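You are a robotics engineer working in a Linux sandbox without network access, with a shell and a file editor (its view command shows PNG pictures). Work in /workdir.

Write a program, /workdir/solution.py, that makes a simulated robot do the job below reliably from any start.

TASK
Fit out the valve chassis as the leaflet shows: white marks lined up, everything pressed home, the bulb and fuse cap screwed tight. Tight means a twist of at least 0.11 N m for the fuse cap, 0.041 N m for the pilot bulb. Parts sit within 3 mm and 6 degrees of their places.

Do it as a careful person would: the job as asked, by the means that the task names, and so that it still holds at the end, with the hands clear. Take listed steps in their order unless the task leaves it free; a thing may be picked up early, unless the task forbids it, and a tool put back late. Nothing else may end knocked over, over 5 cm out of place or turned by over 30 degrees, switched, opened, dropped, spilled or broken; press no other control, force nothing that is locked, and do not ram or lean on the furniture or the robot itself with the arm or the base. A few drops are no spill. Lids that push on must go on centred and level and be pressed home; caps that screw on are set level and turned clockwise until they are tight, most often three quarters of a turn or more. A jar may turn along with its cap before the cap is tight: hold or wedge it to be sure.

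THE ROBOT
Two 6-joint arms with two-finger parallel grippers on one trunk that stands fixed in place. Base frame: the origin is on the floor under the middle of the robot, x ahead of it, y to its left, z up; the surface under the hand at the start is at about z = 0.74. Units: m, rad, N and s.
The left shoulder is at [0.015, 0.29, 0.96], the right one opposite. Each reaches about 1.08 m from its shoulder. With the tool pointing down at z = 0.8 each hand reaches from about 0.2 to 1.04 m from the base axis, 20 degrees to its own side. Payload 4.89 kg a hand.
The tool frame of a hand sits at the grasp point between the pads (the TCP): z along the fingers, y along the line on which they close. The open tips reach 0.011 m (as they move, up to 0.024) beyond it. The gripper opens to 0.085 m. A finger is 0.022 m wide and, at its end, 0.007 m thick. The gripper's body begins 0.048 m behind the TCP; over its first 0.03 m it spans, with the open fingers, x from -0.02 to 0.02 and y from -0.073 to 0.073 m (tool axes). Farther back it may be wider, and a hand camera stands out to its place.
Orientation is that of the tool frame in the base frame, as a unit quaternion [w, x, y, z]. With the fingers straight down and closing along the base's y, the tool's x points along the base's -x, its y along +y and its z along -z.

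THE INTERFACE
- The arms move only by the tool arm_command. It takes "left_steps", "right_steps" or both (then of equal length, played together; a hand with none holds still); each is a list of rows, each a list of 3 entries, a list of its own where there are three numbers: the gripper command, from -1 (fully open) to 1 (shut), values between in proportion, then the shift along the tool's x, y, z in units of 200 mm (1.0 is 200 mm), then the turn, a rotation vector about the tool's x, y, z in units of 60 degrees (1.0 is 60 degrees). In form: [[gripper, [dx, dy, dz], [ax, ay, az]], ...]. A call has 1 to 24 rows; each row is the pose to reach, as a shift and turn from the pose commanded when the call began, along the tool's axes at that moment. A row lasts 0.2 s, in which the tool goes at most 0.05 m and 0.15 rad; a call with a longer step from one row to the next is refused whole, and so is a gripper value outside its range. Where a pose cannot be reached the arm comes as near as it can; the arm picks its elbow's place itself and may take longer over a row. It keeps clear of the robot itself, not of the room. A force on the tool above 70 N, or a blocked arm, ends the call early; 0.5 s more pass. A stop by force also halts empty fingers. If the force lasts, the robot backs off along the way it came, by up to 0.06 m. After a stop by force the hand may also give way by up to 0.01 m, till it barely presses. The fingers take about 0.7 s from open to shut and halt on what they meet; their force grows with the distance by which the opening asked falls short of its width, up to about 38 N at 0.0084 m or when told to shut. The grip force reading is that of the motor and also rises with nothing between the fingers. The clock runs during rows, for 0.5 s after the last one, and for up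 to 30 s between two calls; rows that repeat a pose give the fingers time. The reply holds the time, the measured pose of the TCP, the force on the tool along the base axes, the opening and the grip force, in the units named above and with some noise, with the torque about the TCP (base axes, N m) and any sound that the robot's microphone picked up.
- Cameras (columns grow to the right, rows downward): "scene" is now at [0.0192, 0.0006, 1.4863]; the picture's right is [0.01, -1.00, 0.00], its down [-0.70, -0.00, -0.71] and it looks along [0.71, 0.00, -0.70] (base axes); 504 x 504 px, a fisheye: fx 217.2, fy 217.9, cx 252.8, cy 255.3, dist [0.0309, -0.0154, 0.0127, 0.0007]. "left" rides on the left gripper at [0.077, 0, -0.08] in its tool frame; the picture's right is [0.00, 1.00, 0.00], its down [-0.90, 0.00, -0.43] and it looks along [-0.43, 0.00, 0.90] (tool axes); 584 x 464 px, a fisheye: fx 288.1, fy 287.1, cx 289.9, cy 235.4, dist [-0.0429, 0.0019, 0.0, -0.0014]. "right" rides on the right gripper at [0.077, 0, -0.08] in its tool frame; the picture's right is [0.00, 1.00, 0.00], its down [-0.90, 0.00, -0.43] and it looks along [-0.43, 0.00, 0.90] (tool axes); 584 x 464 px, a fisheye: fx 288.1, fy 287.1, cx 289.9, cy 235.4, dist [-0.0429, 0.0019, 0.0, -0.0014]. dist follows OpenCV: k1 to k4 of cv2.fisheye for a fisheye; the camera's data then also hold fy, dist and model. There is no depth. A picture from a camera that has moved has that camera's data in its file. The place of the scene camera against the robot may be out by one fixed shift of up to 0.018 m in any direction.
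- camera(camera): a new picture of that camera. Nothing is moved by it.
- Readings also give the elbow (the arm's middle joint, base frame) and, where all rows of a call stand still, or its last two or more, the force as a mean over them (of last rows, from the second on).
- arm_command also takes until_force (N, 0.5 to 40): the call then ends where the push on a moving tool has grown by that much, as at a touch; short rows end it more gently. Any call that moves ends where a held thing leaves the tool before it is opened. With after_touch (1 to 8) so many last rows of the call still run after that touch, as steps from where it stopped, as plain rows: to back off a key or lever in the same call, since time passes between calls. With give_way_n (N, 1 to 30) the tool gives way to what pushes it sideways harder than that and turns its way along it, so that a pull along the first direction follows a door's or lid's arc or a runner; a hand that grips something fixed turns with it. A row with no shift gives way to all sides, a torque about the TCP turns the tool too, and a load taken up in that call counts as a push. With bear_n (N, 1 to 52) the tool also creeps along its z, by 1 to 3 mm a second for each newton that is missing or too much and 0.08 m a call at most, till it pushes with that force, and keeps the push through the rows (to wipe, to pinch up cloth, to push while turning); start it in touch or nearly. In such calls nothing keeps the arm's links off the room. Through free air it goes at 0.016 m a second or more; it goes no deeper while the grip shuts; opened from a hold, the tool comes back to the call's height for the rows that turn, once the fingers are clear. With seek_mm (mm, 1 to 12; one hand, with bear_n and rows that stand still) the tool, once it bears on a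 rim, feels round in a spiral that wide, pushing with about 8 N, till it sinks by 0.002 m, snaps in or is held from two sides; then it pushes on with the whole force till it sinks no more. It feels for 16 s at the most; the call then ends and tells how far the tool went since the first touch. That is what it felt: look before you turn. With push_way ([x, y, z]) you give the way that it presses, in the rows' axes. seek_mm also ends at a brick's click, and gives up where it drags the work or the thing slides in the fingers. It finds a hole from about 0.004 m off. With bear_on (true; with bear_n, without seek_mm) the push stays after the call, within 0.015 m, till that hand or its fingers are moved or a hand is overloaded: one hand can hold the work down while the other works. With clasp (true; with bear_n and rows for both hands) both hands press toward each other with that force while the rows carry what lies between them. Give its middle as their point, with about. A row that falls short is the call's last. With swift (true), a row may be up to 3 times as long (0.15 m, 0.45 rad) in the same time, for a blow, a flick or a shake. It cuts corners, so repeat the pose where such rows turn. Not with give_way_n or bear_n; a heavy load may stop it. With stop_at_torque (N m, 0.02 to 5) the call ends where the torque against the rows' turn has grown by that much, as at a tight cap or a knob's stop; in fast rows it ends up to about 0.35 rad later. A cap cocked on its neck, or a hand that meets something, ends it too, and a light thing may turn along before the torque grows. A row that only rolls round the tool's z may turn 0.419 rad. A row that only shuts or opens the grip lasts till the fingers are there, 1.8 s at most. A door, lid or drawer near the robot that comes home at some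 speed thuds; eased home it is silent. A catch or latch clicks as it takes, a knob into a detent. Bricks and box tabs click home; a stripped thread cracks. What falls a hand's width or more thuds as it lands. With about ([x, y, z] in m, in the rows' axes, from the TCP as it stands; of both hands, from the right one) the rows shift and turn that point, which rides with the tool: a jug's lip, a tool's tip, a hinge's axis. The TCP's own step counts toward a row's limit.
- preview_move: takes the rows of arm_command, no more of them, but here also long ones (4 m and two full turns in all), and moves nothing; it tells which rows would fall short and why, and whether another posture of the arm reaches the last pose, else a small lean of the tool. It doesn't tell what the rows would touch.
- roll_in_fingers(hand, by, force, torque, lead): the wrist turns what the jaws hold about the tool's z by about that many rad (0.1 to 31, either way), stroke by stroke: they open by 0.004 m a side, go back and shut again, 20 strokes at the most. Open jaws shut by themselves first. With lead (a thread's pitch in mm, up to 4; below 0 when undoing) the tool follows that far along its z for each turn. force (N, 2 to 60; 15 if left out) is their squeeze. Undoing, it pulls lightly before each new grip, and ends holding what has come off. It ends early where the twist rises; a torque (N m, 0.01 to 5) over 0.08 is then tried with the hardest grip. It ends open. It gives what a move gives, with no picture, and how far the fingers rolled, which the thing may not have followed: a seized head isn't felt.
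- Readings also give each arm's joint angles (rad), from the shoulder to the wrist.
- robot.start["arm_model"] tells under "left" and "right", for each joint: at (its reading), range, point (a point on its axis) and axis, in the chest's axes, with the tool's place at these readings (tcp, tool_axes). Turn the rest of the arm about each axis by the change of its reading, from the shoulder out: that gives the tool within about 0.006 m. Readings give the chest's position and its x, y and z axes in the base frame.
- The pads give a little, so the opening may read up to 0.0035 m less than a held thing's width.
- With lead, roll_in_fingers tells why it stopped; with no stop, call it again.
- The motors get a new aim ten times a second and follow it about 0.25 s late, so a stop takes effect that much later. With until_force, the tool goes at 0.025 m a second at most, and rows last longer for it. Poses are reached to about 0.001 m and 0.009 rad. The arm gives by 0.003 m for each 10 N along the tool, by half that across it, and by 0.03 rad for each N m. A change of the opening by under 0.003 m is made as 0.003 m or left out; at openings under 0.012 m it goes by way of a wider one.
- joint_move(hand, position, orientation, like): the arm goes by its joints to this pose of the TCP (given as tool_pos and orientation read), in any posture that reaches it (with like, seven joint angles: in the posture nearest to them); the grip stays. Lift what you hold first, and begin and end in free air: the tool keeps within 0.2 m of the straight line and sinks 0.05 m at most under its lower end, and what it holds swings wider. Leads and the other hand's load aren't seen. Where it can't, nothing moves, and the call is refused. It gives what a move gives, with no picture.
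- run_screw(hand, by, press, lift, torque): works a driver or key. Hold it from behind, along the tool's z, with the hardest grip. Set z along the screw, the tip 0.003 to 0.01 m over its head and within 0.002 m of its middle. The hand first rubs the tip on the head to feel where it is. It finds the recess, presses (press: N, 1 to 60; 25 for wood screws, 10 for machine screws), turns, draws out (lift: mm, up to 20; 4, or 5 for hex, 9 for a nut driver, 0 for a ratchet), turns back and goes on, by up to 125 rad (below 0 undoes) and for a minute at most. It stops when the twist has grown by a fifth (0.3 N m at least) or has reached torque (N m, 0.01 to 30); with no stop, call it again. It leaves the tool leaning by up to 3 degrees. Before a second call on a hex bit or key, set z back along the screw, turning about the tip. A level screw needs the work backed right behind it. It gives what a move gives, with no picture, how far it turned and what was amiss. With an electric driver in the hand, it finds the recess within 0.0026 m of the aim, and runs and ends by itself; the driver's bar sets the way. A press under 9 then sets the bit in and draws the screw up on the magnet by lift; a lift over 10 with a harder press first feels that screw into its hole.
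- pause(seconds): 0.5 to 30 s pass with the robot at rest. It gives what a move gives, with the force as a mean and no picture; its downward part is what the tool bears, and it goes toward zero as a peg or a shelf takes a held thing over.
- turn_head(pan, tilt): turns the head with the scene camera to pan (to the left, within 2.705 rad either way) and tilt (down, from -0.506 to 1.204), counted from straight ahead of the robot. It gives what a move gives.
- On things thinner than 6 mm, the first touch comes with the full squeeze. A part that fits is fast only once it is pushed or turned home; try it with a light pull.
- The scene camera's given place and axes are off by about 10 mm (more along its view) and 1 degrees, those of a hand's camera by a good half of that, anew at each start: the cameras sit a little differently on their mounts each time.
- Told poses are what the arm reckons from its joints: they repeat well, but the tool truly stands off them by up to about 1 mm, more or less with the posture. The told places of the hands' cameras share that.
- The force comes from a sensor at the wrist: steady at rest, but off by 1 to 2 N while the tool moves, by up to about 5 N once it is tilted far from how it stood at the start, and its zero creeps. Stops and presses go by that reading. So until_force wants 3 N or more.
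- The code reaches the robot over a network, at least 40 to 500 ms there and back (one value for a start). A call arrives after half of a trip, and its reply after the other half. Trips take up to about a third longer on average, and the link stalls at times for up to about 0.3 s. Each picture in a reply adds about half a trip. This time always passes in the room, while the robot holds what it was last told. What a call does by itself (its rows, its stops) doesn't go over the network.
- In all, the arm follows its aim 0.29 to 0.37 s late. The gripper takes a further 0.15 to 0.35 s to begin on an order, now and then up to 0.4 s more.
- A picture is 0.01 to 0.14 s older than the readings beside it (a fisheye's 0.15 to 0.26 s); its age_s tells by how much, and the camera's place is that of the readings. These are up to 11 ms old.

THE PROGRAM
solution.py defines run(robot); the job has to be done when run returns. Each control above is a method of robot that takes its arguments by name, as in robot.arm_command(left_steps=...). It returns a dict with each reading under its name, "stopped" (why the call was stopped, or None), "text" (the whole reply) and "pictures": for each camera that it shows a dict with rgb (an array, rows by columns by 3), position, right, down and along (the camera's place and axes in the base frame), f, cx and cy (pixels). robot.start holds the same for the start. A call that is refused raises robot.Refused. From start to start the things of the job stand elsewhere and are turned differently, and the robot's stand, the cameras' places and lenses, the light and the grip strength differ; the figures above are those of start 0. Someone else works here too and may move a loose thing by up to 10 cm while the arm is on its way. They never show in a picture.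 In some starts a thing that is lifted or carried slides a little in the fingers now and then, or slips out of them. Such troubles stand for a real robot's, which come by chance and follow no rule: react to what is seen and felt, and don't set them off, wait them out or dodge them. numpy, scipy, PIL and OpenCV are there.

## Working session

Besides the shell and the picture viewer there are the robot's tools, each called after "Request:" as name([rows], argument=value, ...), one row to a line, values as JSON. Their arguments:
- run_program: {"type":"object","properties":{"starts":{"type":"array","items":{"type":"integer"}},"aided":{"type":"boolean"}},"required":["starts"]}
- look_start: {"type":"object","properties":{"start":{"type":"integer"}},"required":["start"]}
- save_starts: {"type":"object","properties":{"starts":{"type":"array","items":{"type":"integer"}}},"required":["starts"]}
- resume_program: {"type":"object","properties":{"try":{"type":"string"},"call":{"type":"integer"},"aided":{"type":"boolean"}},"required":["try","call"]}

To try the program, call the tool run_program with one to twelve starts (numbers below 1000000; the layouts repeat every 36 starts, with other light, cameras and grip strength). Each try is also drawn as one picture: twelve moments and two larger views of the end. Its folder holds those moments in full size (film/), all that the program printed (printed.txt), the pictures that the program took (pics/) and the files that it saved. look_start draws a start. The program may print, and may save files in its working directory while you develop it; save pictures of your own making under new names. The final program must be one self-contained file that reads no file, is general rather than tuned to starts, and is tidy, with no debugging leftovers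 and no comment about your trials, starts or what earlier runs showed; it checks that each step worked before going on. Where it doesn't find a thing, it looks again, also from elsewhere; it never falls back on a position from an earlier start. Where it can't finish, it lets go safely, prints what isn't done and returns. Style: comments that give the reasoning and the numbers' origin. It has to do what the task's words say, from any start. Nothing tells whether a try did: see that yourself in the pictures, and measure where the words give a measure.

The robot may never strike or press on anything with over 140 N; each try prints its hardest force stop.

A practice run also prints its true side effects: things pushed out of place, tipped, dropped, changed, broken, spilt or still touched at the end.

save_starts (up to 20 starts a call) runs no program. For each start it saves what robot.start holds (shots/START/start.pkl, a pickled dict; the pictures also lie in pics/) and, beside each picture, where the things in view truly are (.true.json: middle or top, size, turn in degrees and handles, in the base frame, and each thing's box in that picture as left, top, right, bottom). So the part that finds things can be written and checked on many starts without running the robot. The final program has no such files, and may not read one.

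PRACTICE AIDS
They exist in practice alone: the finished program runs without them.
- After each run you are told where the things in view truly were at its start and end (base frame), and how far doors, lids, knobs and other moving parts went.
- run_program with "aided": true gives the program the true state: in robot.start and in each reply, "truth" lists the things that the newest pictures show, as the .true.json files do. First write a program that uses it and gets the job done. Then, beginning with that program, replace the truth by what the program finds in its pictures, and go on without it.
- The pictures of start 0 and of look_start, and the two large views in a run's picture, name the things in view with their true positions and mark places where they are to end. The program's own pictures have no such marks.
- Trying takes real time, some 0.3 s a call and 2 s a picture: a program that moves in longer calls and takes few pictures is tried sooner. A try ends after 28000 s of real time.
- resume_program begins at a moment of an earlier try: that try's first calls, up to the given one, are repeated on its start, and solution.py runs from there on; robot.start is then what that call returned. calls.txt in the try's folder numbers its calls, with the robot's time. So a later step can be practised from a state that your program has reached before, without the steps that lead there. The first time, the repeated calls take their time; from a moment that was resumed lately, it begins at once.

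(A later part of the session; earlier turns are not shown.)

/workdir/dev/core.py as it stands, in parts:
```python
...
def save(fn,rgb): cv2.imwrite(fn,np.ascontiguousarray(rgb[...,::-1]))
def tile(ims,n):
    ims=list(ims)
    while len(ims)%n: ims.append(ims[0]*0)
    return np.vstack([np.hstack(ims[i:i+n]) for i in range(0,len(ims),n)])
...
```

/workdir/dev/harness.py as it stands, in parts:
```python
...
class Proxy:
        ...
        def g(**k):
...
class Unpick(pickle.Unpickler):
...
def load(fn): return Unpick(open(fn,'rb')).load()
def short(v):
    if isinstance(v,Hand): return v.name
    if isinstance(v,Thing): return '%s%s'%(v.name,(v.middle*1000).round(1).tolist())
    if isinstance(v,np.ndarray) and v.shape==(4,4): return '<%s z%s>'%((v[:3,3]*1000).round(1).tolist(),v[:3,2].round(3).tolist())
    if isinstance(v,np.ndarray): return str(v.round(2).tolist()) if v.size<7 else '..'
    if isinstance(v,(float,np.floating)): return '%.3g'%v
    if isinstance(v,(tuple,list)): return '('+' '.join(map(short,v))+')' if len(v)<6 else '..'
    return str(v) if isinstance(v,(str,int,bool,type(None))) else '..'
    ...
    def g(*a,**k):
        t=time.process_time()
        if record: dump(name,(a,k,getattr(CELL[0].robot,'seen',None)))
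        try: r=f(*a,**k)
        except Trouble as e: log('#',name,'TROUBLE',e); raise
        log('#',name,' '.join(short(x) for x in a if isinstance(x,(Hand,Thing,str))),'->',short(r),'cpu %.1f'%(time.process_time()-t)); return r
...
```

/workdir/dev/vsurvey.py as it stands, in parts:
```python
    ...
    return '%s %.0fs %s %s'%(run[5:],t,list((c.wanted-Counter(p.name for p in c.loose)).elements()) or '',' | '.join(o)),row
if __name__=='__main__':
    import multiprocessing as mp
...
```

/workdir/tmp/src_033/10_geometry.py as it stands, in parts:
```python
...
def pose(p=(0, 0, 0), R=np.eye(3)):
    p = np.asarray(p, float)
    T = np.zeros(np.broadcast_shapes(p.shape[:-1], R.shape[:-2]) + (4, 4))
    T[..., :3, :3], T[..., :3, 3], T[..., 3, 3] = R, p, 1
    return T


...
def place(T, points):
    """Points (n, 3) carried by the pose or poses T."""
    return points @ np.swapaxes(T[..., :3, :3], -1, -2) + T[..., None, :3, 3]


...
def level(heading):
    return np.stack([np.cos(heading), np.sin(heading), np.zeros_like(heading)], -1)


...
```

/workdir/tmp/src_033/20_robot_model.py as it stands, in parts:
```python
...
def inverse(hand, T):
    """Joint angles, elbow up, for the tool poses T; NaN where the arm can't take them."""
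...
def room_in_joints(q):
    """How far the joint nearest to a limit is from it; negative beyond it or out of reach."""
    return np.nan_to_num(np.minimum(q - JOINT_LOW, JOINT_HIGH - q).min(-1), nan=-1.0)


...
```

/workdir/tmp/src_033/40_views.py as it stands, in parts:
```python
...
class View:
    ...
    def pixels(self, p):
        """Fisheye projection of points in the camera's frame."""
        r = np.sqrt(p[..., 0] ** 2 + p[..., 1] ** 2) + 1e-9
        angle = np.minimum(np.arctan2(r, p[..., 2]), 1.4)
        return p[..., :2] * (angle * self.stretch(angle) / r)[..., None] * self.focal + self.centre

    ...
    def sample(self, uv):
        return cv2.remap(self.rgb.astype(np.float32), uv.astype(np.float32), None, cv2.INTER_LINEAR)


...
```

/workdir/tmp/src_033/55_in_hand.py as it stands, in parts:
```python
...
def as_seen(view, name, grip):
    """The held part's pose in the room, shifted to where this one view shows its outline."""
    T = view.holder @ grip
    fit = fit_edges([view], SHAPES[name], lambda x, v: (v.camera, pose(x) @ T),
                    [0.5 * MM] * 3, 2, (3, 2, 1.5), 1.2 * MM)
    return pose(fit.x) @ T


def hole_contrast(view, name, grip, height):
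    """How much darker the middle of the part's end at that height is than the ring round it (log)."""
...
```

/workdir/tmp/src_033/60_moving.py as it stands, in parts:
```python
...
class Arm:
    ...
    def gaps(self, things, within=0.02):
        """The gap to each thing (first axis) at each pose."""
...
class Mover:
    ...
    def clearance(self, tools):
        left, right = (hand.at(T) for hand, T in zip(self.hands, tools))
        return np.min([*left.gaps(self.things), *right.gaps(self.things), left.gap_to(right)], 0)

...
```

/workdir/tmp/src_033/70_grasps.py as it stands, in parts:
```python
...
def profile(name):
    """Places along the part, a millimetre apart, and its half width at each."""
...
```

Request:
run_program(starts=[51,53,55,38,41,42], aided=true)

```text
start 51: the program ran to its end; ended at 3095 s after 1650 calls; force stops 0; side effects: wj knob on the floor; picture: runs/034_start51/film.png
truly, at the start (base frame, m): valve chassis middle [0.733, -0.07, 0.787], turned -90.0 degrees; long fuse middle [0.657, -0.318, 0.76], turned -90.0 degrees; rectifier valve middle [0.593, 0.109, 0.758], turned -80.0 degrees; smoothing capacitor middle [0.584, 0.305, 0.756], turned -83.0 degrees; output valve middle [0.731, 0.418, 0.755], turned -2.0 degrees; output valve middle [0.881, -0.116, 0.755], turned -38.0 degrees; small valve middle [0.902, 0.34, 0.754], turned -125.0 degrees; small valve middle [0.642, 0.388, 0.754], turned 118.0 degrees; small valve middle [0.587, 0.205, 0.754], turned -179.0 degrees; coil module middle [0.569, -0.039, 0.756], turned -78.0 degrees; coil module middle [0.87, 0.136, 0.756], turned -41.0 degrees; screening can middle [0.876, -0.318, 0.759], turned -76.0 degrees; screening can middle [0.741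, -0.523, 0.759], turned 23.0 degrees; screening can middle [0.597, -0.422, 0.767], turned -133.0 degrees; pilot bulb middle [0.589, -0.231, 0.746], turned 50.0 degrees; fuse cap middle [0.558, -0.372, 0.75], turned 131.0 degrees
truly, at the end (base frame, m): valve chassis middle [0.733, -0.07, 0.787], turned -90.0 degrees; rectifier valve middle [0.799, -0.008, 0.832], turned -90.0 degrees; smoothing capacitor middle [0.799, -0.07, 0.823], turned -89.0 degrees; output valve middle [0.799, -0.132, 0.828], turned -90.0 degrees; output valve middle [0.799, -0.194, 0.828], turned -89.0 degrees; coil module middle [0.733, -0.008, 0.819], turned -90.0 degrees; coil module middle [0.733, -0.132, 0.819], turned -90.0 degrees; screening can middle [0.733, -0.07, 0.821], turned -43.0 degrees; screening can middle [0.733, 0.054, 0.821], turned 59.0 degrees; screening can middle [0.733, -0.194, 0.821], turned 166.0 degrees; fuse cap middle [0.667, 0.058, 0.804], turned 125.0 degrees; bulb hood middle [0.667, -0.002, 0.802], turned 159.0 degrees; small knob middle [0.319, 0.067, 0.012], turned -164.0 degrees; small knob middle [0.667, -0.07, 0.793], turned -106.0 degrees; tuning knob middle [0.577, -0.48, 0.749], turned -148.0 degrees; fittings holder middle [0.723, -0.38, 0.748], turned -90.0 degrees
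small valve: the small valve has moved in the jaws
coil: the coil stopped +2.1 mm from its seat's rim
can: the can met something on its way down
can: the can met something on its way down
can: the can met something on its way down
can: the can met something on its way down
can: no can was known to lie where a hand can take it
can: no can was known to lie where a hand can take it
can: no can was known to lie where a hand can take it
can: no can was known to lie where a hand can take it
can: no can was known to lie where a hand can take it
can: the can isn't where it was seen
can: the can isn't where it was seen
can: the can isn't where it was seen
can: the can isn't where it was seen
can: the can isn't where it was seen
can: the can isn't where it was seen
can: the can isn't where it was seen
small knob: the small knob left the right hand
small knob: no small knob was known to lie where a hand can take it
small knob: no small knob was known to lie where a hand can take it
small knob: no small knob was known to lie where a hand can take it
small knob: no small knob was known to lie where a hand can take it
small knob: no small knob was known to lie where a hand can take it
small knob: no small knob was known to lie where a hand can take it
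small knob: the small knob isn't where it was seen
small knob: no small knob was known to lie where a hand can take it
small knob: no small knob was known to lie where a hand can take it
small knob: no small knob was known to lie where a hand can take it
small knob: no small knob was known to lie where a hand can take it
small knob: the small knob isn't where it was seen
small knob: no small knob was known to lie where a hand can take it
small knob: no small knob was known to lie where a hand can take it
small knob: no small knob was known to lie where a hand can take it
STOPPED 17 the small knob isn't home after 16 attempts

start 53: the program ran to its end; ended at 2482 s after 1248 calls; force stops 0; side effects: none; picture: runs/034_start53/film.png
truly, at the start (base frame, m): valve chassis middle [0.733, 0.03, 0.787], turned -90.0 degrees; long fuse middle [0.608, -0.248, 0.76], turned -90.0 degrees; rectifier valve middle [0.974, 0.237, 0.758], turned -7.0 degrees; smoothing capacitor middle [0.897, 0.074, 0.756], turned -100.0 degrees; output valve middle [0.817, 0.503, 0.755], turned -104.0 degrees; output valve middle [0.876, 0.231, 0.755], turned -10.0 degrees; small valve middle [0.885, 0.165, 0.754], turned 72.0 degrees; small valve middle [0.569, 0.05, 0.754], turned 132.0 degrees; small valve middle [0.572, 0.4, 0.754], turned -26.0 degrees; coil module middle [0.576, 0.269, 0.756], turned 55.0 degrees; coil module middle [0.881, 0.364, 0.756], turned 67.0 degrees; screening can middle [0.53, -0.122, 0.758], turned -122.0 degrees; screening can middle [0.765, -0.247, 0.775], turned -5.0 degrees; screening can middle [0.53, -0.184, 0.759], turned -131.0 degrees; pilot bulb middle [0.929, -0.072, 0.746], turned 157.0 degrees; fuse cap middle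 [0.541, -0.327, 0.749], turned -137.0 degrees
truly, at the end (base frame, m): valve chassis middle [0.733, 0.03, 0.787], turned -90.0 degrees; rectifier valve middle [0.799, 0.092, 0.833], turned -91.0 degrees; smoothing capacitor middle [0.799, 0.03, 0.823], turned -86.0 degrees; output valve middle [0.799, -0.094, 0.828], turned -90.0 degrees; output valve middle [0.799, -0.032, 0.828], turned -89.0 degrees; coil module middle [0.733, 0.092, 0.819], turned -89.0 degrees; coil module middle [0.733, -0.032, 0.819], turned -90.0 degrees; screening can middle [0.733, -0.094, 0.821], turned -59.0 degrees; screening can middle [0.733, 0.154, 0.821], turned 91.0 degrees; screening can middle [0.733, 0.03, 0.821], turned -76.0 degrees; fuse cap middle [0.667, 0.158, 0.804], turned 106.0 degrees; bulb hood middle [0.667, 0.098, 0.802], turned -105.0 degrees; small knob middle [0.667, -0.032, 0.793], turned -162.0 degrees; small knob middle [0.667, 0.03, 0.793], turned 10.0 degrees; tuning knob middle [0.667, -0.094, 0.793], turned -157.0 degrees; fittings holder middle [0.674, -0.309, 0.748], turned -90.0 degrees
coil: the coil isn't where it was seen
bulb: a bulb had to be shifted first
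fuse: the fuse isn't where it was seen
fuse: the fuse isn't where it was seen
fuse: no fuse was known to lie where a hand can take it

start 55: the program ran to its end; ended at 3074 s after 1502 calls; force stops 0; side effects: none; picture: runs/034_start55/film.png
truly, at the start (base frame, m): valve chassis middle [0.76, -0.02, 0.787], turned -100.0 degrees; long fuse middle [0.757, -0.268, 0.76], turned -90.0 degrees; rectifier valve middle [0.964, 0.309, 0.758], turned -78.0 degrees; smoothing capacitor middle [0.689, 0.319, 0.756], turned -49.0 degrees; output valve middle [0.885, 0.352, 0.793], turned -90.0 degrees; output valve middle [0.96, 0.056, 0.755], turned 54.0 degrees; small valve middle [0.93, 0.416, 0.754], turned -145.0 degrees; small valve middle [0.77, 0.478, 0.754], turned 64.0 degrees; small valve middle [0.699, 0.233, 0.754], turned -169.0 degrees; coil module middle [0.823, 0.29, 0.784], turned -90.0 degrees; coil module middle [0.816, 0.412, 0.756], turned 180.0 degrees; screening can middle [0.884, -0.395, 0.775], turned -58.0 degrees; screening can middle [0.659, -0.409, 0.759], turned -90.0 degrees; screening can middle [0.942, -0.302, 0.758], turned 12.0 degrees; pilot bulb middle [0.7, -0.329, 0.746], turned 178.0 degrees; bulb hood middle [0.672, -0.261, 0.75], turned 69.0 degrees
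truly, at the end (base frame, m): valve chassis middle [0.759, -0.02, 0.787], turned -100.0 degrees; rectifier valve middle [0.836, 0.03, 0.833], turned -100.0 degrees; smoothing capacitor middle [0.825, -0.031, 0.823], turned -101.0 degrees; output valve middle [0.803, -0.153, 0.828], turned -99.0 degrees; output valve middle [0.814, -0.092, 0.828], turned -100.0 degrees; coil module middle [0.771, 0.041, 0.819], turned -100.0 degrees; coil module middle [0.749, -0.081, 0.819], turned -100.0 degrees; screening can middle [0.781, 0.102, 0.821], turned -50.0 degrees; screening can middle [0.759, -0.02, 0.821], turned -101.0 degrees; screening can middle [0.738, -0.142, 0.821], turned -100.0 degrees; fuse cap middle [0.717, 0.118, 0.804], turned 53.0 degrees; bulb hood middle [0.706, 0.059, 0.802], turned 71.0 degrees; small knob middle [0.694, -0.008, 0.793], turned 51.0 degrees; small knob middle [0.684, -0.069, 0.793], turned -84.0 degrees; tuning knob middle [0.673, -0.13, 0.793], turned -132.0 degrees
rectifier: the rectifier stopped -4.7 mm from its seat's rim
rectifier: the rectifier didn't find its way in
output valve: the output valve left the left hand
small valve: the small valve has moved in the jaws
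small valve: the small valve has moved in the jaws
coil: from close by, the coil lies otherwise than it seemed to
coil: the coil can't be taken as it lies
coil: a coil had to be shifted first
coil: the coil left the left hand
can: the can met something on its way down

start 38: the program crashed; ended at 118 s after 61 calls; force stops 0; side effects: wj rectifier is still touched; picture: runs/034_start38/film.png
truly, at the start (base frame, m): valve chassis middle [0.783, -0.02, 0.787], turned -90.0 degrees; long fuse middle [0.707, -0.268, 0.76], turned -90.0 degrees; rectifier valve middle [0.958, 0.03, 0.758], turned -68.0 degrees; smoothing capacitor middle [0.627, 0.135, 0.756], turned -163.0 degrees; output valve middle [0.649, 0.426, 0.755], turned 112.0 degrees; output valve middle [0.819, 0.464, 0.755], turned 14.0 degrees; small valve middle [0.949, 0.141, 0.754], turned 31.0 degrees; small valve middle [0.61, -0.046, 0.754], turned -150.0 degrees; small valve middle [0.625, 0.047, 0.754], turned 63.0 degrees; coil module middle [0.976, 0.37, 0.756], turned 46.0 degrees; coil module middle [0.612, 0.271, 0.756], turned -83.0 degrees; screening can middle [0.641, -0.331, 0.766], turned 129.0 degrees; screening can middle [0.678, -0.478, 0.759], turned -57.0 degrees; screening can middle [0.782, -0.232, 0.774], turned 82.0 degrees; pilot bulb middle [0.655, -0.195, 0.746], turned 170.0 degrees; fuse cap middle [0.693, -0.398, 0.766], turned 143.0 degrees
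truly, at the end (base frame, m): valve chassis middle [0.783, -0.02, 0.787], turned -90.0 degrees; rectifier valve middle [0.958, 0.031, 0.828], turned -68.0 degrees; smoothing capacitor middle [0.627, 0.135, 0.756], turned -163.0 degrees; output valve middle [0.819, 0.464, 0.755], turned 14.0 degrees; small valve middle [0.949, 0.141, 0.754], turned 31.0 degrees; small valve middle [0.61, -0.046, 0.754], turned -150.0 degrees; small valve middle [0.625, 0.047, 0.754], turned 63.0 degrees; coil module middle [0.976, 0.37, 0.756], turned 46.0 degrees; coil module middle [0.612, 0.271, 0.756], turned -83.0 degrees; screening can middle [0.641, -0.331, 0.766], turned 129.0 degrees; screening can middle [0.678, -0.478, 0.759], turned -57.0 degrees; screening can middle [0.782, -0.232, 0.774], turned 82.0 degrees; pilot bulb middle [0.655, -0.195, 0.746], turned 170.0 degrees; fuse cap middle [0.693, -0.398, 0.766], turned 143.0 degrees; bulb hood middle [0.883, -0.231, 0.75], turned -145.0 degrees; small knob middle [0.919, -0.305, 0.749], turned 24.0 degrees
rectifier: no clear way for the arms
rectifier: no clear way for the arms
rectifier: no clear way for the arms
rectifier: no clear way for the arms
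rectifier: no clear way for the arms
rectifier: no clear way for the arms
rectifier: no clear way for the arms
rectifier: no clear way for the arms
rectifier: no clear way for the arms
rectifier: no clear way for the arms
rectifier: no room to put the rectifier down
rectifier: no clear way for the arms
rectifier: no clear way for the arms
rectifier: no clear way for the arms
rectifier: no clear way for the arms
rectifier: no clear way for the arms
STOPPED 0 the rectifier isn't home after 16 attempts
Traceback (most recent call last):
  File "solution.py", line 3, in run
    def run(robot): dev_run(robot)
                    ~~~~~~~^^^^^^^
  File "/workdir/dev/harness.py", line 100, in dev_run
    dump('state',c); c.stand_clear()
                     ~~~~~~~~~~~~~^^
  File "/workdir/src/95_job.py", line 87, in stand_clear
    self.lay_down(hand)
    ~~~~~~~~~~~~~^^^^^^
  File "/workdir/dev/harness.py", line 63, in g
    try: r=f(*a,**k)
           ~^^^^^^^^
  File "/workdir/src/80_handling.py", line 247, in lay_down
    self.travel({hand: pose(Z * LIFT) @ tools[best]})
    ~~~~~~~~~~~^^^^^^^^^^^^^^^^^^^^^^^^^^^^^^^^^^^^^^
  File "/workdir/src/60_moving.py", line 241, in travel
    raise Trouble("no clear way for the arms")
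core.Trouble: no clear way for the arms

start 41: the program ran to its end; ended at 2727 s after 1392 calls; force stops 0; side effects: none; picture: runs/034_start41/film.png
truly, at the start (base frame, m): valve chassis middle [0.733, 0.03, 0.787], turned -90.0 degrees; long fuse middle [0.649, -0.226, 0.76], turned -87.0 degrees; rectifier valve middle [0.889, 0.461, 0.758], turned 53.0 degrees; smoothing capacitor middle [0.884, 0.061, 0.756], turned 99.0 degrees; output valve middle [0.569, 0.296, 0.755], turned 15.0 degrees; output valve middle [0.896, 0.238, 0.755], turned 11.0 degrees; small valve middle [0.719, 0.222, 0.754], turned -93.0 degrees; small valve middle [0.77, 0.495, 0.754], turned 68.0 degrees; small valve middle [0.667, 0.222, 0.771], turned -84.0 degrees; coil module middle [0.562, 0.108, 0.756], turned -59.0 degrees; coil module middle [0.859, 0.365, 0.756], turned 52.0 degrees; screening can middle [0.599, -0.099, 0.759], turned 113.0 degrees; screening can middle [0.568, -0.22, 0.759], turned 81.0 degrees; screening can middle [0.575, -0.288, 0.758], turned 136.0 degrees; pilot bulb middle [0.584, -0.435, 0.746], turned -147.0 degrees; fuse cap middle [0.854, -0.369, 0.75], turned 61.0 degrees
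truly, at the end (base frame, m): valve chassis middle [0.733, 0.03, 0.787], turned -90.0 degrees; rectifier valve middle [0.8, 0.092, 0.833], turned -90.0 degrees; smoothing capacitor middle [0.799, 0.03, 0.823], turned -90.0 degrees; output valve middle [0.799, -0.032, 0.828], turned -90.0 degrees; output valve middle [0.799, -0.094, 0.828], turned -90.0 degrees; coil module middle [0.733, 0.092, 0.819], turned -90.0 degrees; coil module middle [0.733, -0.032, 0.819], turned -91.0 degrees; screening can middle [0.733, -0.094, 0.821], turned -34.0 degrees; screening can middle [0.733, 0.03, 0.821], turned 59.0 degrees; screening can middle [0.733, 0.154, 0.821], turned 135.0 degrees; fuse cap middle [0.667, 0.158, 0.804], turned -65.0 degrees; bulb hood middle [0.667, 0.098, 0.802], turned 44.0 degrees; small knob middle [0.667, 0.03, 0.793], turned 125.0 degrees; small knob middle [0.667, -0.032, 0.793], turned -79.0 degrees; tuning knob middle [0.667, -0.094, 0.793], turned 57.0 degrees; valve holder middle [0.723, 0.34, 0.75], turned -90.0 degrees
rectifier: the rectifier has moved in the jaws
rectifier: the rectifier has moved in the jaws
rectifier: the rectifier has moved in the jaws
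small valve: from close by, the small valve lies otherwise than it seemed to
small valve: a small valve had to be pushed into the open first
coil: the coil stopped +3.3 mm from its seat's rim
coil: the coil stopped +2.9 mm from its seat's rim

start 42: the program ran to its end; ended at 2896 s after 1476 calls; force stops 0; side effects: none; picture: runs/034_start42/film.png
truly, at the start (base frame, m): valve chassis middle [0.748, -0.007, 0.787], turned -105.0 degrees; long fuse middle [0.706, -0.272, 0.76], turned -90.0 degrees; rectifier valve middle [0.767, 0.432, 0.758], turned -144.0 degrees; smoothing capacitor middle [0.956, 0.384, 0.756], turned -58.0 degrees; output valve middle [0.622, 0.263, 0.755], turned -161.0 degrees; output valve middle [1.008, 0.108, 0.755], turned -75.0 degrees; small valve middle [0.612, 0.363, 0.754], turned -64.0 degrees; small valve middle [0.873, 0.456, 0.754], turned 90.0 degrees; small valve middle [0.653, 0.304, 0.754], turned 9.0 degrees; coil module middle [0.681, 0.477, 0.756], turned 84.0 degrees; coil module middle [1.046, 0.217, 0.756], turned -49.0 degrees; screening can middle [0.874, -0.336, 0.772], turned -45.0 degrees; screening can middle [0.638, -0.238, 0.759], turned 85.0 degrees; screening can middle [0.774, -0.492, 0.759], turned -167.0 degrees; pilot bulb middle [0.763, -0.224, 0.746], turned 0.0 degrees; fuse cap middle [0.917, -0.291, 0.75], turned -29.0 degrees
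truly, at the end (base frame, m): valve chassis middle [0.748, -0.007, 0.787], turned -105.0 degrees; rectifier valve middle [0.827, 0.036, 0.832], turned -105.0 degrees; smoothing capacitor middle [0.812, -0.024, 0.823], turned -105.0 degrees; output valve middle [0.796, -0.084, 0.828], turned -104.0 degrees; output valve middle [0.78, -0.144, 0.828], turned -107.0 degrees; coil module middle [0.764, 0.053, 0.819], turned -105.0 degrees; coil module middle [0.732, -0.067, 0.819], turned -105.0 degrees; screening can middle [0.748, -0.007, 0.821], turned 55.0 degrees; screening can middle [0.779, 0.113, 0.821], turned -1.0 degrees; screening can middle [0.716, -0.127, 0.821], turned 165.0 degrees; fuse cap middle [0.717, 0.134, 0.804], turned -150.0 degrees; bulb hood middle [0.701, 0.076, 0.802], turned 174.0 degrees; small knob middle [0.684, 0.01, 0.793], turned 12.0 degrees; small knob middle [0.668, -0.05, 0.793], turned 144.0 degrees; tuning knob middle [0.652, -0.11, 0.793], turned 127.0 degrees; fittings holder middle [0.772, -0.334, 0.748], turned -90.0 degrees
bulb: a bulb had to be shifted first
bulb: the bulb stopped -2.0 mm from its seat's rim
fuse cap: the fuse cap met something on its way down
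fuse cap: the fuse cap met something on its way down
fuse cap: the fuse cap met something on its way down
fuse cap: the fuse cap met something on its way down
fuse cap: the fuse cap met something on its way down
fuse cap: the fuse cap met something on its way down
fuse cap: the fuse cap met something on its way down
fuse cap: the fuse cap met something on its way down
small knob: from close by, the small knob lies otherwise than it seemed to
```

```bash
cd /workdir
sed -n '/## FIT rect/,$p' runs/034_start38/log.txt | cut -c1-250 | head -40; ls runs/034_start38/rec | head -30; python3 dev/vlog.py 034_start51 034_start42
```

```text
## FIT rectifier (-62, 66) t 68.6 N 50
# plan_pick rectifier[957.6, 29.5, 758.2] -> (2.37 left <[-14.7, -3.9, 61.1] z[0.933, 0.25, -0.259]> 0.057) cpu 0.3
# plan_pick rectifier[957.6, 29.5, 758.2] -> (2.37 left <[-14.7, -3.9, 61.1] z[0.933, 0.25, -0.259]> 0.057) cpu 0.1
51 t103.7 18   l p[890.9, 5.3, 816.5] F[-0.6, -1.1, -1.2] M[0.16, -0.14, 0.02] w85.1 g0 r p[480.2, -500.4, 1018.4] F[0.8, 0.1, -0.2] M[-0.01, 0.1, 0.01] w85.1 g0
52 camera left
# refresh  -> None cpu 0.1
# plan_pick rectifier[955.1, 26.6, 758.3] -> (2.29 left <[-18.0, -4.8, 42.0] z[0.933, 0.25, -0.259]> 0.052) cpu 0.2
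53 t106.6 7   l p[946.7, 46.9, 842.6] F[-1.3, 0.1, 0.7] M[0.03, -0.14, -0.02] w52.5 g0 r p[480.1, -500.2, 1020.5] F[0.3, -0.1, 0.0] M[0.02, 0.03, 0.01] w85.1 g0
54 camera left
# refresh  -> None cpu 0.1
# located rectifier[957.5, 30.6, 759.1] -> <[1008.6, 36.2, 753.4] z[-0.988, -0.126, 0.091]> cpu 0.2
55 t108.2 1   l p[959.4, 44.8, 812.6] F[-1.1, 0.8, 0.9] M[-0.04, -0.1, 0.0] w52.5 g0
56 t110.7 4 {'until_force': 6}  l p[966.9, 35.4, 775.0] F[-0.9, 0.1, 0.9] M[0.04, -0.06, -0.01] w52.5 g0
57 t112.2 1   l p[966.9, 35.4, 775.0] F[-0.8, 0.2, 0.9] M[0.02, -0.06, 0.0] w38.3 g0
58 t113.9 1   l p[966.9, 35.4, 775.0] F[-0.8, 0.1, 0.7] M[0.02, -0.07, -0.01] w34.7 g1
59 t115.3 1   l p[966.9, 35.4, 775.2] F[-1.1, 0.1, 1.3] M[0.02, -0.05, -0.02] w34.7 g37
60 t116.9 3   l p[967.6, 35.5, 787.0] F[-0.8, 0.6, 0.3] M[-0.03, -0.08, -0.02] w34.7 g37
61 t118.3 3   l p[966.9, 36.3, 845.0] F[-0.9, 0.2, 0.2] M[0.04, -0.1, 0.0] w34.7 g37
# pick_up rectifier[957.8, 29.7, 758.1] -> left cpu 0.9
# make_ready TROUBLE no clear way for the arms
!! rectifier: no clear way for the arms
# make_ready TROUBLE no clear way for the arms
!! rectifier: no clear way for the arms
# make_ready TROUBLE no clear way for the arms
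!! rectifier: no clear way for the arms
# make_ready TROUBLE no clear way for the arms
!! rectifier: no clear way for the arms
# lay_down TROUBLE no clear way for the arms
!! rectifier: no clear way for the arms
# lay_down TROUBLE no clear way for the arms
!! rectifier: no clear way for the arms
# lay_down TROUBLE no clear way for the arms
!! rectifier: no clear way for the arms
# lay_down TROUBLE no clear way for the arms
!! rectifier: no clear way for the arms
# lay_down TROUBLE no clear way for the arms
!! rectifier: no clear way for the arms
# lay_down TROUBLE no clear way for the arms
!! rectifier: no clear way for the arms
# lay_down TROUBLE no room to put the rectifier down
0016_calibrate.pkl
0029_calibrate.pkl
0050_find_missing.pkl
0050_state.pkl
0052_refresh.pkl
0054_located.pkl
0054_refresh.pkl
0061_state.pkl
034_start51 
rectifier N50 R g.52 nomark >L g.66 c.79 47.5 47.5 47.5 [snap] x-0.0 
capacitor N109 R g.55 >L g.71 c.85 47.5 47.5 47.5 [snap] x-0.1 
output va N166 L g.60 >R g.78 c.88 46.9 46.9 46.9 [snap] x0.7 
output va N224 R g.40 >L g.67 c.88 47.6 47.6 47.6 [snap] x0.8 
small val N285 L g.58 nomark >R g.70 c.84 47.5 47.5 47.5 [snap] x0.6 
small val N343 L g.65 nomark >R g.62 c.86 !the small valve has moved! g.64 c.84 47.3 47.3 47.3 [snap] x0.8 
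small val N416 L g.66 >R g.71 c.82 47.2 47.2 47.2 [snap] x0.9 
coil N475 L g.52 >R g.64 c.85 49.7 47.3 47.3 [snap] x0.9 
coil N557 L g.48 >R g.67 c.86 55.3 55.3 56.5 56.5 55.4 55.4 56.5 56.5 56.6 56.6 !the coil stopped +2.1 mm f! g.53 c.84 46.4 46.4 46.4 [snap] x1.1 
can N638 R g.63 h1.5 >L g.82 c.76 42.0 42.0 42.0 [snap] x-0.1 
can N696 R g.67 h0.5 >L g.61 c.81 !the can met something on i! g.81 c.87 !the can met something on i! g.49 c.80 !the can met something on i! g.78 c.88 !the can met something on i! R g.69 h1.7 >L g.73 c.81 41.5 41.5 41.5 [snap] x-0.0 
can N842 !no can was known to lie wh! !no can was known to lie wh! !no can was known to lie wh! !no can was known to lie wh! !no can was known to lie wh! !the can isn't where it was! !the can isn't where it was! !the can isn't where it was! !the can isn't where it was! !the can isn't where it was! !the can isn't where it was! !the can isn't where it was! L g.60 h1.8 >R g.69 c.78 41.6 41.6 41.6 [snap] x0.6 
bulb N1021 R g.58 c.75 56.2 56.2 50.9 50.9 rrrrrrTTx0.3 
fuse N1082 R g.65 c.78 40.5 40.5 40.5 x0.5 
hood N1115 R g.65 h0.0 >L g.40 c.76 56.5 56.5 56.6 56.6 56.6 56.6 46.6 46.6 46.6 [snap] x-0.1 
fuse cap N1194 R g.61 h1.0 c.68 61.4 61.4 56.9 56.9 rrrrrrTTx0.5 
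small kno N1257 R g.67 h-0.0 c.77 54.8 54.5 54.5 54.2 55.4 55.1 54.8 47.3 47.3 [snap] x0.9 
small kno N1328 R [thud] [thud, thud] !the small knob left the ri! !no small knob was known to! !no small knob was known to! !no small knob was known to! !no small knob was known to! !no small knob was known to! !no small knob was known to! !the small knob isn't where! !no small knob was known to! !no small knob was known to! !no small knob was known to! !no small knob was known to! !the small knob isn't where! !no small knob was known to! !no small knob was known to! !no small knob was known to! 
034_start42 
rectifier N50 L g.54 >R g.73 c.78 45.4 45.4 45.4 [snap] x-0.8 
capacitor N109 L g.62 >R g.77 c.85 45.5 45.5 45.5 [snap] x-0.4 
output va N167 L g.52 nomark >R g.71 c.80 45.7 45.7 45.7 [snap] x-0.7 
output va N225 L g.65 >R g.71 c.83 45.8 45.8 45.8 [snap] x-0.2 
small val N285 L g.64 >R g.72 c.84 45.8 45.8 45.8 [snap] x-0.8 
small val N350 L g.57 >R g.67 c.84 52.9 52.9 45.6 45.6 45.6 [snap] x-0.2 
small val N411 L g.58 >R g.69 c.75 45.5 45.5 45.5 [snap] x-0.3 
coil N467 L g.50 >R g.45 c.84 46.1 46.1 46.1 [snap] x-0.3 
coil N527 L g.51 >R g.62 nomark >L g.63 c.88 45.6 45.6 45.6 [snap] x-0.7 
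can N600 R g.69 h-0.2 >L g.78 c.76 40.3 40.3 40.3 [snap] x-0.6 
can N663 R g.71 h1.8 >L g.83 c.84 40.2 40.2 40.2 [snap] x-0.9 
can N736 R g.65 h-0.2 >L g.80 c.79 40.9 40.9 40.9 [snap] x-0.7 
bulb N799 R !a bulb had to be shifted f! R g.71 >L g.51 c.75 54.5 54.5 54.0 54.0 54.1 54.1 53.7 53.7 54.0 54.0 54.3 54.3 53.5 53.5 !the bulb stopped -2.0 mm f! g.53 c.73 55.4 55.4 50.1 50.1 rrrrrrTTx-1.1 
fuse N923 R g.75 c.61 38.7 38.7 38.7 x-0.5 
hood N958 R g.60 h1.7 >L g.64 >R g.54 c.78 45.4 45.4 45.4 [snap] x-0.3 
fuse cap N1046 R g.60 h0.2 >L g.56 c.72 !the fuse cap met something! g.61 c.73 !the fuse cap met something! g.64 c.72 !the fuse cap met something! g.59 c.71 !the fuse cap met something! L g.55 h0.4 c.75 !the fuse cap met something! g.61 c.76 !the fuse cap met something! g.53 c.72 !the fuse cap met something! g.59 c.72 !the fuse cap met something! L g.6 h0.3 >R g.5 c.66 60.5 60.5 59.8 59.8 59.8 59.8 60.3 60.3 60.4 60.4 60.4 60.4 55.6 55.6 rrrrrrTTx-0.6 
small kno N1303 R g.74 h0.9 c.76 53.0 47.2 47.2 [snap] x-0.3 
small kno N1353 !from close by, the small k! R g.70 h0.8 c.67 53.1 47.0 47.0 [snap] x-0.1 
tuning kn N1411 R g.84 h2.1 c.66 44.7 44.7 44.7 [snap] x-0.4 
```

```bash
cd /workdir; export OMP_NUM_THREADS=1 OPENBLAS_NUM_THREADS=1; cat > tmp/t1.py <<'E'
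import sys; sys.path.insert(0,'/workdir/dev')
from harness import *
c=load('runs/034_start38/rec/0061_state.pkl')
start=np.array([inverse(h.name,h.aim) for h in c.hands]); print(start, room_in_joints(start))
h=c.hands[0]
a=h.at(h.aim[None]); g=a.gaps(c.things)[:,0]
print([(t.name,round(x*1000,1)) for t,x in zip(c.things,g) if x<0.02], g[-1])
print(c.clearance([x.aim[None] for x in c.hands]))
for t in c.things[:5]: print(short(t))
for d in [(0,0,.02),(0,0,.05),(0,0,.1),(-.02,0,0),(-.05,0,0.03),(-.1,0,.1)]:
    T=pose(d)@h.aim; g=h.at(T[None]).gaps(c.things)[:,0]
    print(d,room_in_joints(inverse('left',T)),[(t.name,round(x*1000,1)) for t,x in zip(c.things,g) if x<0.02][:4])
E
python3 tmp/t1.py; echo; awk '/^## FIT fuse cap/,/^## FIT small/' runs/034_start42/log.txt | grep -B7 -A3 "bring_over TROUBLE" | cut -c1-260 | head -36
```

```text
[[ 0.22     nan    nan    nan  1.393 -2.725]
 [-0.509 -0.162  2.037  1.875  1.568 -0.507]] [-1.     0.613]
[('bench', np.float64(-1000.0)), ('chassis', np.float64(-1000.0)), ('leaflet', np.float64(-1000.0)), ('rack', np.float64(-1000.0)), ('board', np.float64(-1000.0)), ('capacitor', np.float64(-1000.0)), ('coil', np.float64(-1000.0)), ('coil', np.float64(-1000.0)), ('small valve', np.float64(-1000.0)), ('small valve', np.float64(-1000.0)), ('small valve', np.float64(-1000.0)), ('can', np.float64(-1000.0)), ('can', np.float64(-1000.0)), ('can', np.float64(-1000.0)), ('output valve', np.float64(-1000.0)), ('output valve', np.float64(-1000.0)), ('tuning knob', np.float64(-1000.0)), ('hood', np.float64(-1000.0)), ('small knob', np.float64(-1000.0)), ('small knob', np.float64(-1000.0)), ('bulb', np.float64(-1000.0)), ('fuse cap', np.float64(-1000.0)), ('fuse', np.float64(-1000.0))] -1.0
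[-1.]
bench[877.0, -22.0, 725.0]
chassis[782.9, -20.3, 787.2]
leaflet[1140.4, -24.6, 885.1]
rack[773.0, 289.5, 750.0]
board[772.2, -329.8, 748.0]
(0, 0, 0.02) -1.0 [('bench', np.float64(-1000.0)), ('chassis', np.float64(-1000.0)), ('leaflet', np.float64(-1000.0)), ('rack', np.float64(-1000.0))]
(0, 0, 0.05) -1.0 [('bench', np.float64(-1000.0)), ('chassis', np.float64(-1000.0)), ('leaflet', np.float64(-1000.0)), ('rack', np.float64(-1000.0))]
(0, 0, 0.1) -1.0 [('bench', np.float64(-1000.0)), ('chassis', np.float64(-1000.0)), ('leaflet', np.float64(-1000.0)), ('rack', np.float64(-1000.0))]
(-0.02, 0, 0) 0.11343634943999481 []
(-0.05, 0, 0.03) 0.21706217312094322 []
(-0.1, 0, 0.1) 0.23093411670569175 []

# grip_in fuse cap -> (<[0.7, -0.1, 37.6] z[-0.023, 0.002, -1.0]> 0.568) cpu 0.5
# make_ready right -> (left 6.02) cpu 7.8
1085 t2071.6 23   l p[722.9, 132.5, 886.8] F[0.1, -1.6, 1.5] M[0.24, -0.04, -0.07] w19.2 g41 r p[563.1, -425.7, 1016.9] F[-0.5, -0.2, 0.6] M[0.08, -0.02, 0.04] w85.2 g0
1086 t2073.7 7   l p[716.5, 133.2, 879.8] F[-0.4, -0.6, 1.0] M[0.09, -0.04, -0.01] w19.2 g40 r p[479.2, -499.3, 1019.9] F[-1.0, 0.4, 0.3] M[-0.03, -0.13, 0.03] w85.2 g0
1087 camera left
# fitted_upright chassis[747.9, -7.0, 787.2] -> (<[747.2, -6.6, 740.1] z[0.0, 0.0, 1.0]> 0.72) cpu 0.1
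1088 t2076.3 6 {'until_force': 6}  l p[717.1, 133.6, 849.1] F[-0.5, -0.6, 2.9] M[0.09, -0.04, 0.0] w19.2 g41 STOP stopped in row 5 (left hand): the force on the tool changed by as much as was asked; the commanded pose now li
# bring_over TROUBLE the fuse cap met something on its way down
# put_in TROUBLE the fuse cap met something on its way down
!! fuse cap: the fuse cap met something on its way down
1089 t2077.5 2   l p[716.5, 133.7, 879.4] F[-1.0, -1.3, 0.0] M[0.19, -0.11, -0.01] w19.2 g40
--
# grip_in fuse cap -> (<[0.6, -0.1, 37.7] z[-0.018, 0.004, -1.0]> 0.615) cpu 0.5
# make_ready left -> (left 6.02) cpu 6.2
1098 t2102.2 24   l p[731.7, 55.8, 947.3] F[-1.4, -1.1, 0.1] M[0.14, -0.17, 0.06] w19.2 g41 r p[538.6, -477.1, 1086.6] F[-0.8, 1.1, 1.0] M[-0.19, -0.11, 0.02] w85.2 g0
1099 t2105.6 13   l p[716.9, 133.7, 881.1] F[-0.4, -0.6, 1.3] M[0.08, -0.04, 0.0] w19.2 g41 r p[480.5, -500.1, 1019.5] F[-0.6, 0.7, 0.8] M[-0.08, -0.09, 0.02] w85.2 g0
1100 camera left
# fitted_upright chassis[747.9, -7.0, 787.2] -> (<[747.4, -6.7, 740.2] z[0.0, 0.0, 1.0]> 0.73) cpu 0.1
1101 t2108.2 6 {'until_force': 6}  l p[717.1, 133.3, 849.0] F[-0.3, -0.9, 2.2] M[0.12, -0.01, 0.0] w19.2 g41 STOP stopped in row 5 (left hand): the force on the tool changed by as much as was asked; the commanded pose now li
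# bring_over TROUBLE the fuse cap met something on its way down
# put_in TROUBLE the fuse cap met something on its way down
!! fuse cap: the fuse cap met something on its way down
1102 t2109.4 2   l p[716.7, 133.6, 880.3] F[-0.4, -1.1, 0.0] M[0.14, -0.07, -0.02] w19.2 g41
--
# grip_in fuse cap -> (<[0.4, -0.1, 37.4] z[-0.012, 0.003, -1.0]> 0.647) cpu 0.6
# make_ready left -> (left 6.02) cpu 5.7
1111 t2133.4 24   l p[716.4, 132.7, 879.6] F[-0.8, -0.7, 1.0] M[0.1, -0.08, -0.01] w19.2 g40 r p[482.8, -500.1, 1019.8] F[-0.1, 1.2, 1.0] M[-0.15, 0.01, 0.02] w85.2 g0
1112 t2134.4 1   l p[716.4, 133.0, 879.6] F[-0.9, -0.5, 0.8] M[0.08, -0.09, -0.01] w19.2 g41 r p[482.7, -500.2, 1019.8] F[0.0, 1.2, 1.4] M[-0.15, 0.02, 0.03] w85.2 g0
1113 camera left
# fitted_upright chassis[747.9, -7.0, 787.2] -> (<[747.6, -6.8, 740.3] z[0.0, 0.0, 1.0]> 0.728) cpu 0.1
1114 t2137.0 6 {'until_force': 6}  l p[717.5, 133.6, 848.9] F[-1.1, -0.9, 2.5] M[0.14, -0.1, -0.01] w19.2 g40 STOP stopped in row 6 (left hand): the force on the tool changed by as much as was asked; the commanded pose now li
# bring_over TROUBLE the fuse cap met something on its way down
# put_in TROUBLE the fuse cap met something on its way down
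!! fuse cap: the fuse cap met something on its way down
1115 t2138.2 2   l p[716.5, 133.2, 879.4] F[-0.6, -0.5, 0.3] M[0.07, -0.08, -0.02] w19.2 g41
--
```

```bash
cd /workdir; export OMP_NUM_THREADS=1 OPENBLAS_NUM_THREADS=1; cat > dev/vhole.py <<'E'
"""vhole.py [names]: all recorded end views, with the contrast"""
import sys,glob; sys.path.insert(0,'/workdir/dev')
from harness import *
def records():
    out=[]
    for f in sorted(glob.glob('/workdir/runs/0[2-9]*/rec/*hole_contrast.pkl')):
        try: (view,name,grip,h),k,_=load(f)
        except Exception as e: continue
        out.append((f,view,name,grip,h))
    return out
def crop(view,name,grip,h,n=100):
    T=as_seen(view,name,grip); c=view.pixels(place(inv(view.camera)@T,np.array([[0,0,h]])))[0]
    r=profile(name)[1].max()/0.12*290*1.35
    a,b=np.meshgrid(np.linspace(-r,r,n),np.linspace(-r,r,n))
    im=view.sample(np.dstack([a+c[0],b+c[1]]))
    return (255*(im/255)**0.6).astype(np.uint8)
if __name__=='__main__':
    R=[(hole_contrast(*r[1:]),r) for r in records() if r[2] in sys.argv[1:]]
    R.sort(key=lambda x:x[0]); ims=[]
    for c,r in R:
        im=crop(*r[1:]); cv2.putText(im,'%.2f'%c,(0,10),0,0.4,(255,255,0)); cv2.putText(im,r[0].split('/')[3].replace('_start','s')+' '+r[0].split('/')[-1][:4],(0,97),0,0.35,(255,255,0)); ims.append(im)
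    print(len(ims)); save('/workdir/tmp/a.png',tile(ims,12))
E
python3 dev/vhole.py "fuse cap"
```

```text
18
```

View /workdir/tmp/a.png

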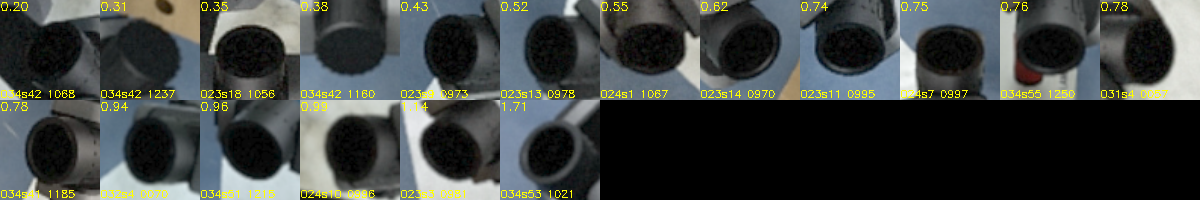

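```bash
cd /workdir; export OMP_NUM_THREADS=1 OPENBLAS_NUM_THREADS=1; python3 dev/vhole.py can hood
```

```text
77
```

View /workdir/tmp/a.png

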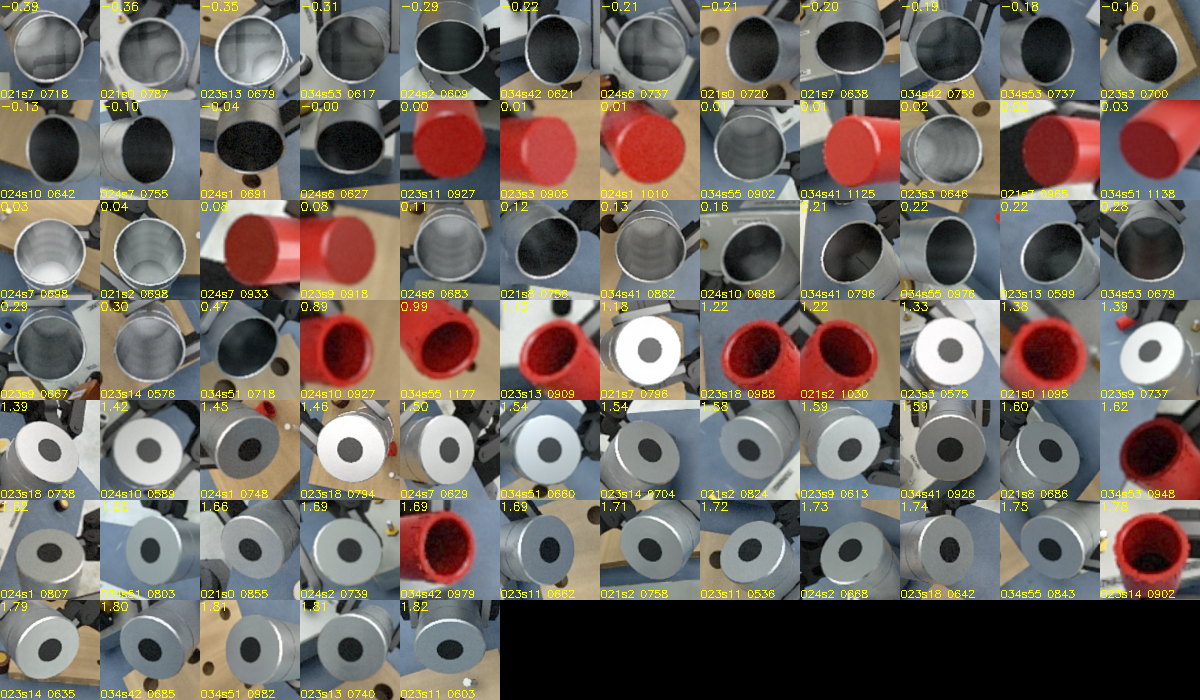

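```bash
cd /workdir; export OMP_NUM_THREADS=1 OPENBLAS_NUM_THREADS=1; python3 dev/vhole.py "small knob" "tuning knob"; cat > tmp/t2.py <<'E'
import sys; sys.path.insert(0,'/workdir/dev')
from vhole import *
for f,view,name,grip,h in records():
    if name!='fuse cap': continue
    T=as_seen(view,name,grip)
    def b(r):
        p=level(ROLLS)*r*MM+Z*h
        return view.sample(view.pixels(place(inv(view.camera)@T,p))[None])[0].mean(-1)
    rgb=view.rgb.reshape(-1,3).astype(float); blue=rgb[(rgb[:,2]>1.25*rgb[:,0]+5)&(rgb[:,2]<2.4*rgb[:,0])]
    print(f.split('/')[3],f[-22:-18],'%.2f'%hole_contrast(view,name,grip,h),' '.join('%3.0f'%np.median(b(r)) for r in (1,3,5,6,7,8,8.5,9,9.5,10)),'bench',np.median(blue,0).mean().round(),len(blue),'up %.2f'%(T[2,2]*(1 if h else -1)))
E
python3 tmp/t2.py
```

```text
42
023_start11 0995 0.74   1   2   1   2   3   8   9   8  21  53 bench 97.0 89424 up 0.02
023_start13 0978 0.52   2   1   2   2   2   6   6   8  18  36 bench 90.0 56161 up 0.04
023_start14 0970 0.62   1   2   2   1   1   7   7   5  16  39 bench 82.0 84346 up 0.09
023_start18 1056 0.35   1   1   2   2   3   6   4   7  31 104 bench 85.0 46704 up -0.01
023_start3 0981 1.14   1   1   1   2   2   5   8  19  45  96 bench 88.0 61001 up -0.02
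023_start9 0973 0.43   1   1   1   1   2   5   4   6  15  35 bench 76.0 56558 up -0.14
024_start1 1067 0.55   1   1   2   2   2   5   5   6  19  43 bench 81.0 35515 up 0.02
024_start10 0996 0.99   1   1   1   1   2   5   6  13  31  40 bench 83.0 54221 up -0.08
024_start7 0997 0.75   2   1   1   1   2   8   8   9  21  41 bench 97.0 43290 up -0.20
031_start4 0057 0.78   2   2   2   2   2   5   7  14  27  61 bench 71.0 32309 up -0.27
032_start4 0070 0.94   1   1   1   1   2   5   7  12  23  42 bench 82.0 57385 up -0.01
034_start41 1185 0.78   1   1   1   1   2   9   7   8  18  43 bench 83.0 32318 up -0.00
034_start42 1068 0.20   2   1   1   1   2   4   4   4   6  14 bench 84.0 54642 up 0.02
034_start42 1160 0.38   9   9   8   8   8   8   9  14  28  36 bench 85.0 73182 up 0.06
034_start42 1237 0.31   7   7   7   7   7   7   7  12  18  29 bench 77.0 64589 up -0.10
034_start51 1215 0.96   1   1   1   1   2   4   5  12  37  55 bench 77.0 68153 up -0.18
034_start53 1021 1.71   2   1   1   1   5  25  35  38  36  59 bench 79.0 67194 up 0.87
034_start55 1250 0.76   1   1   1   1   2   7   8  11  21  40 bench 97.0 62423 up 0.01
```

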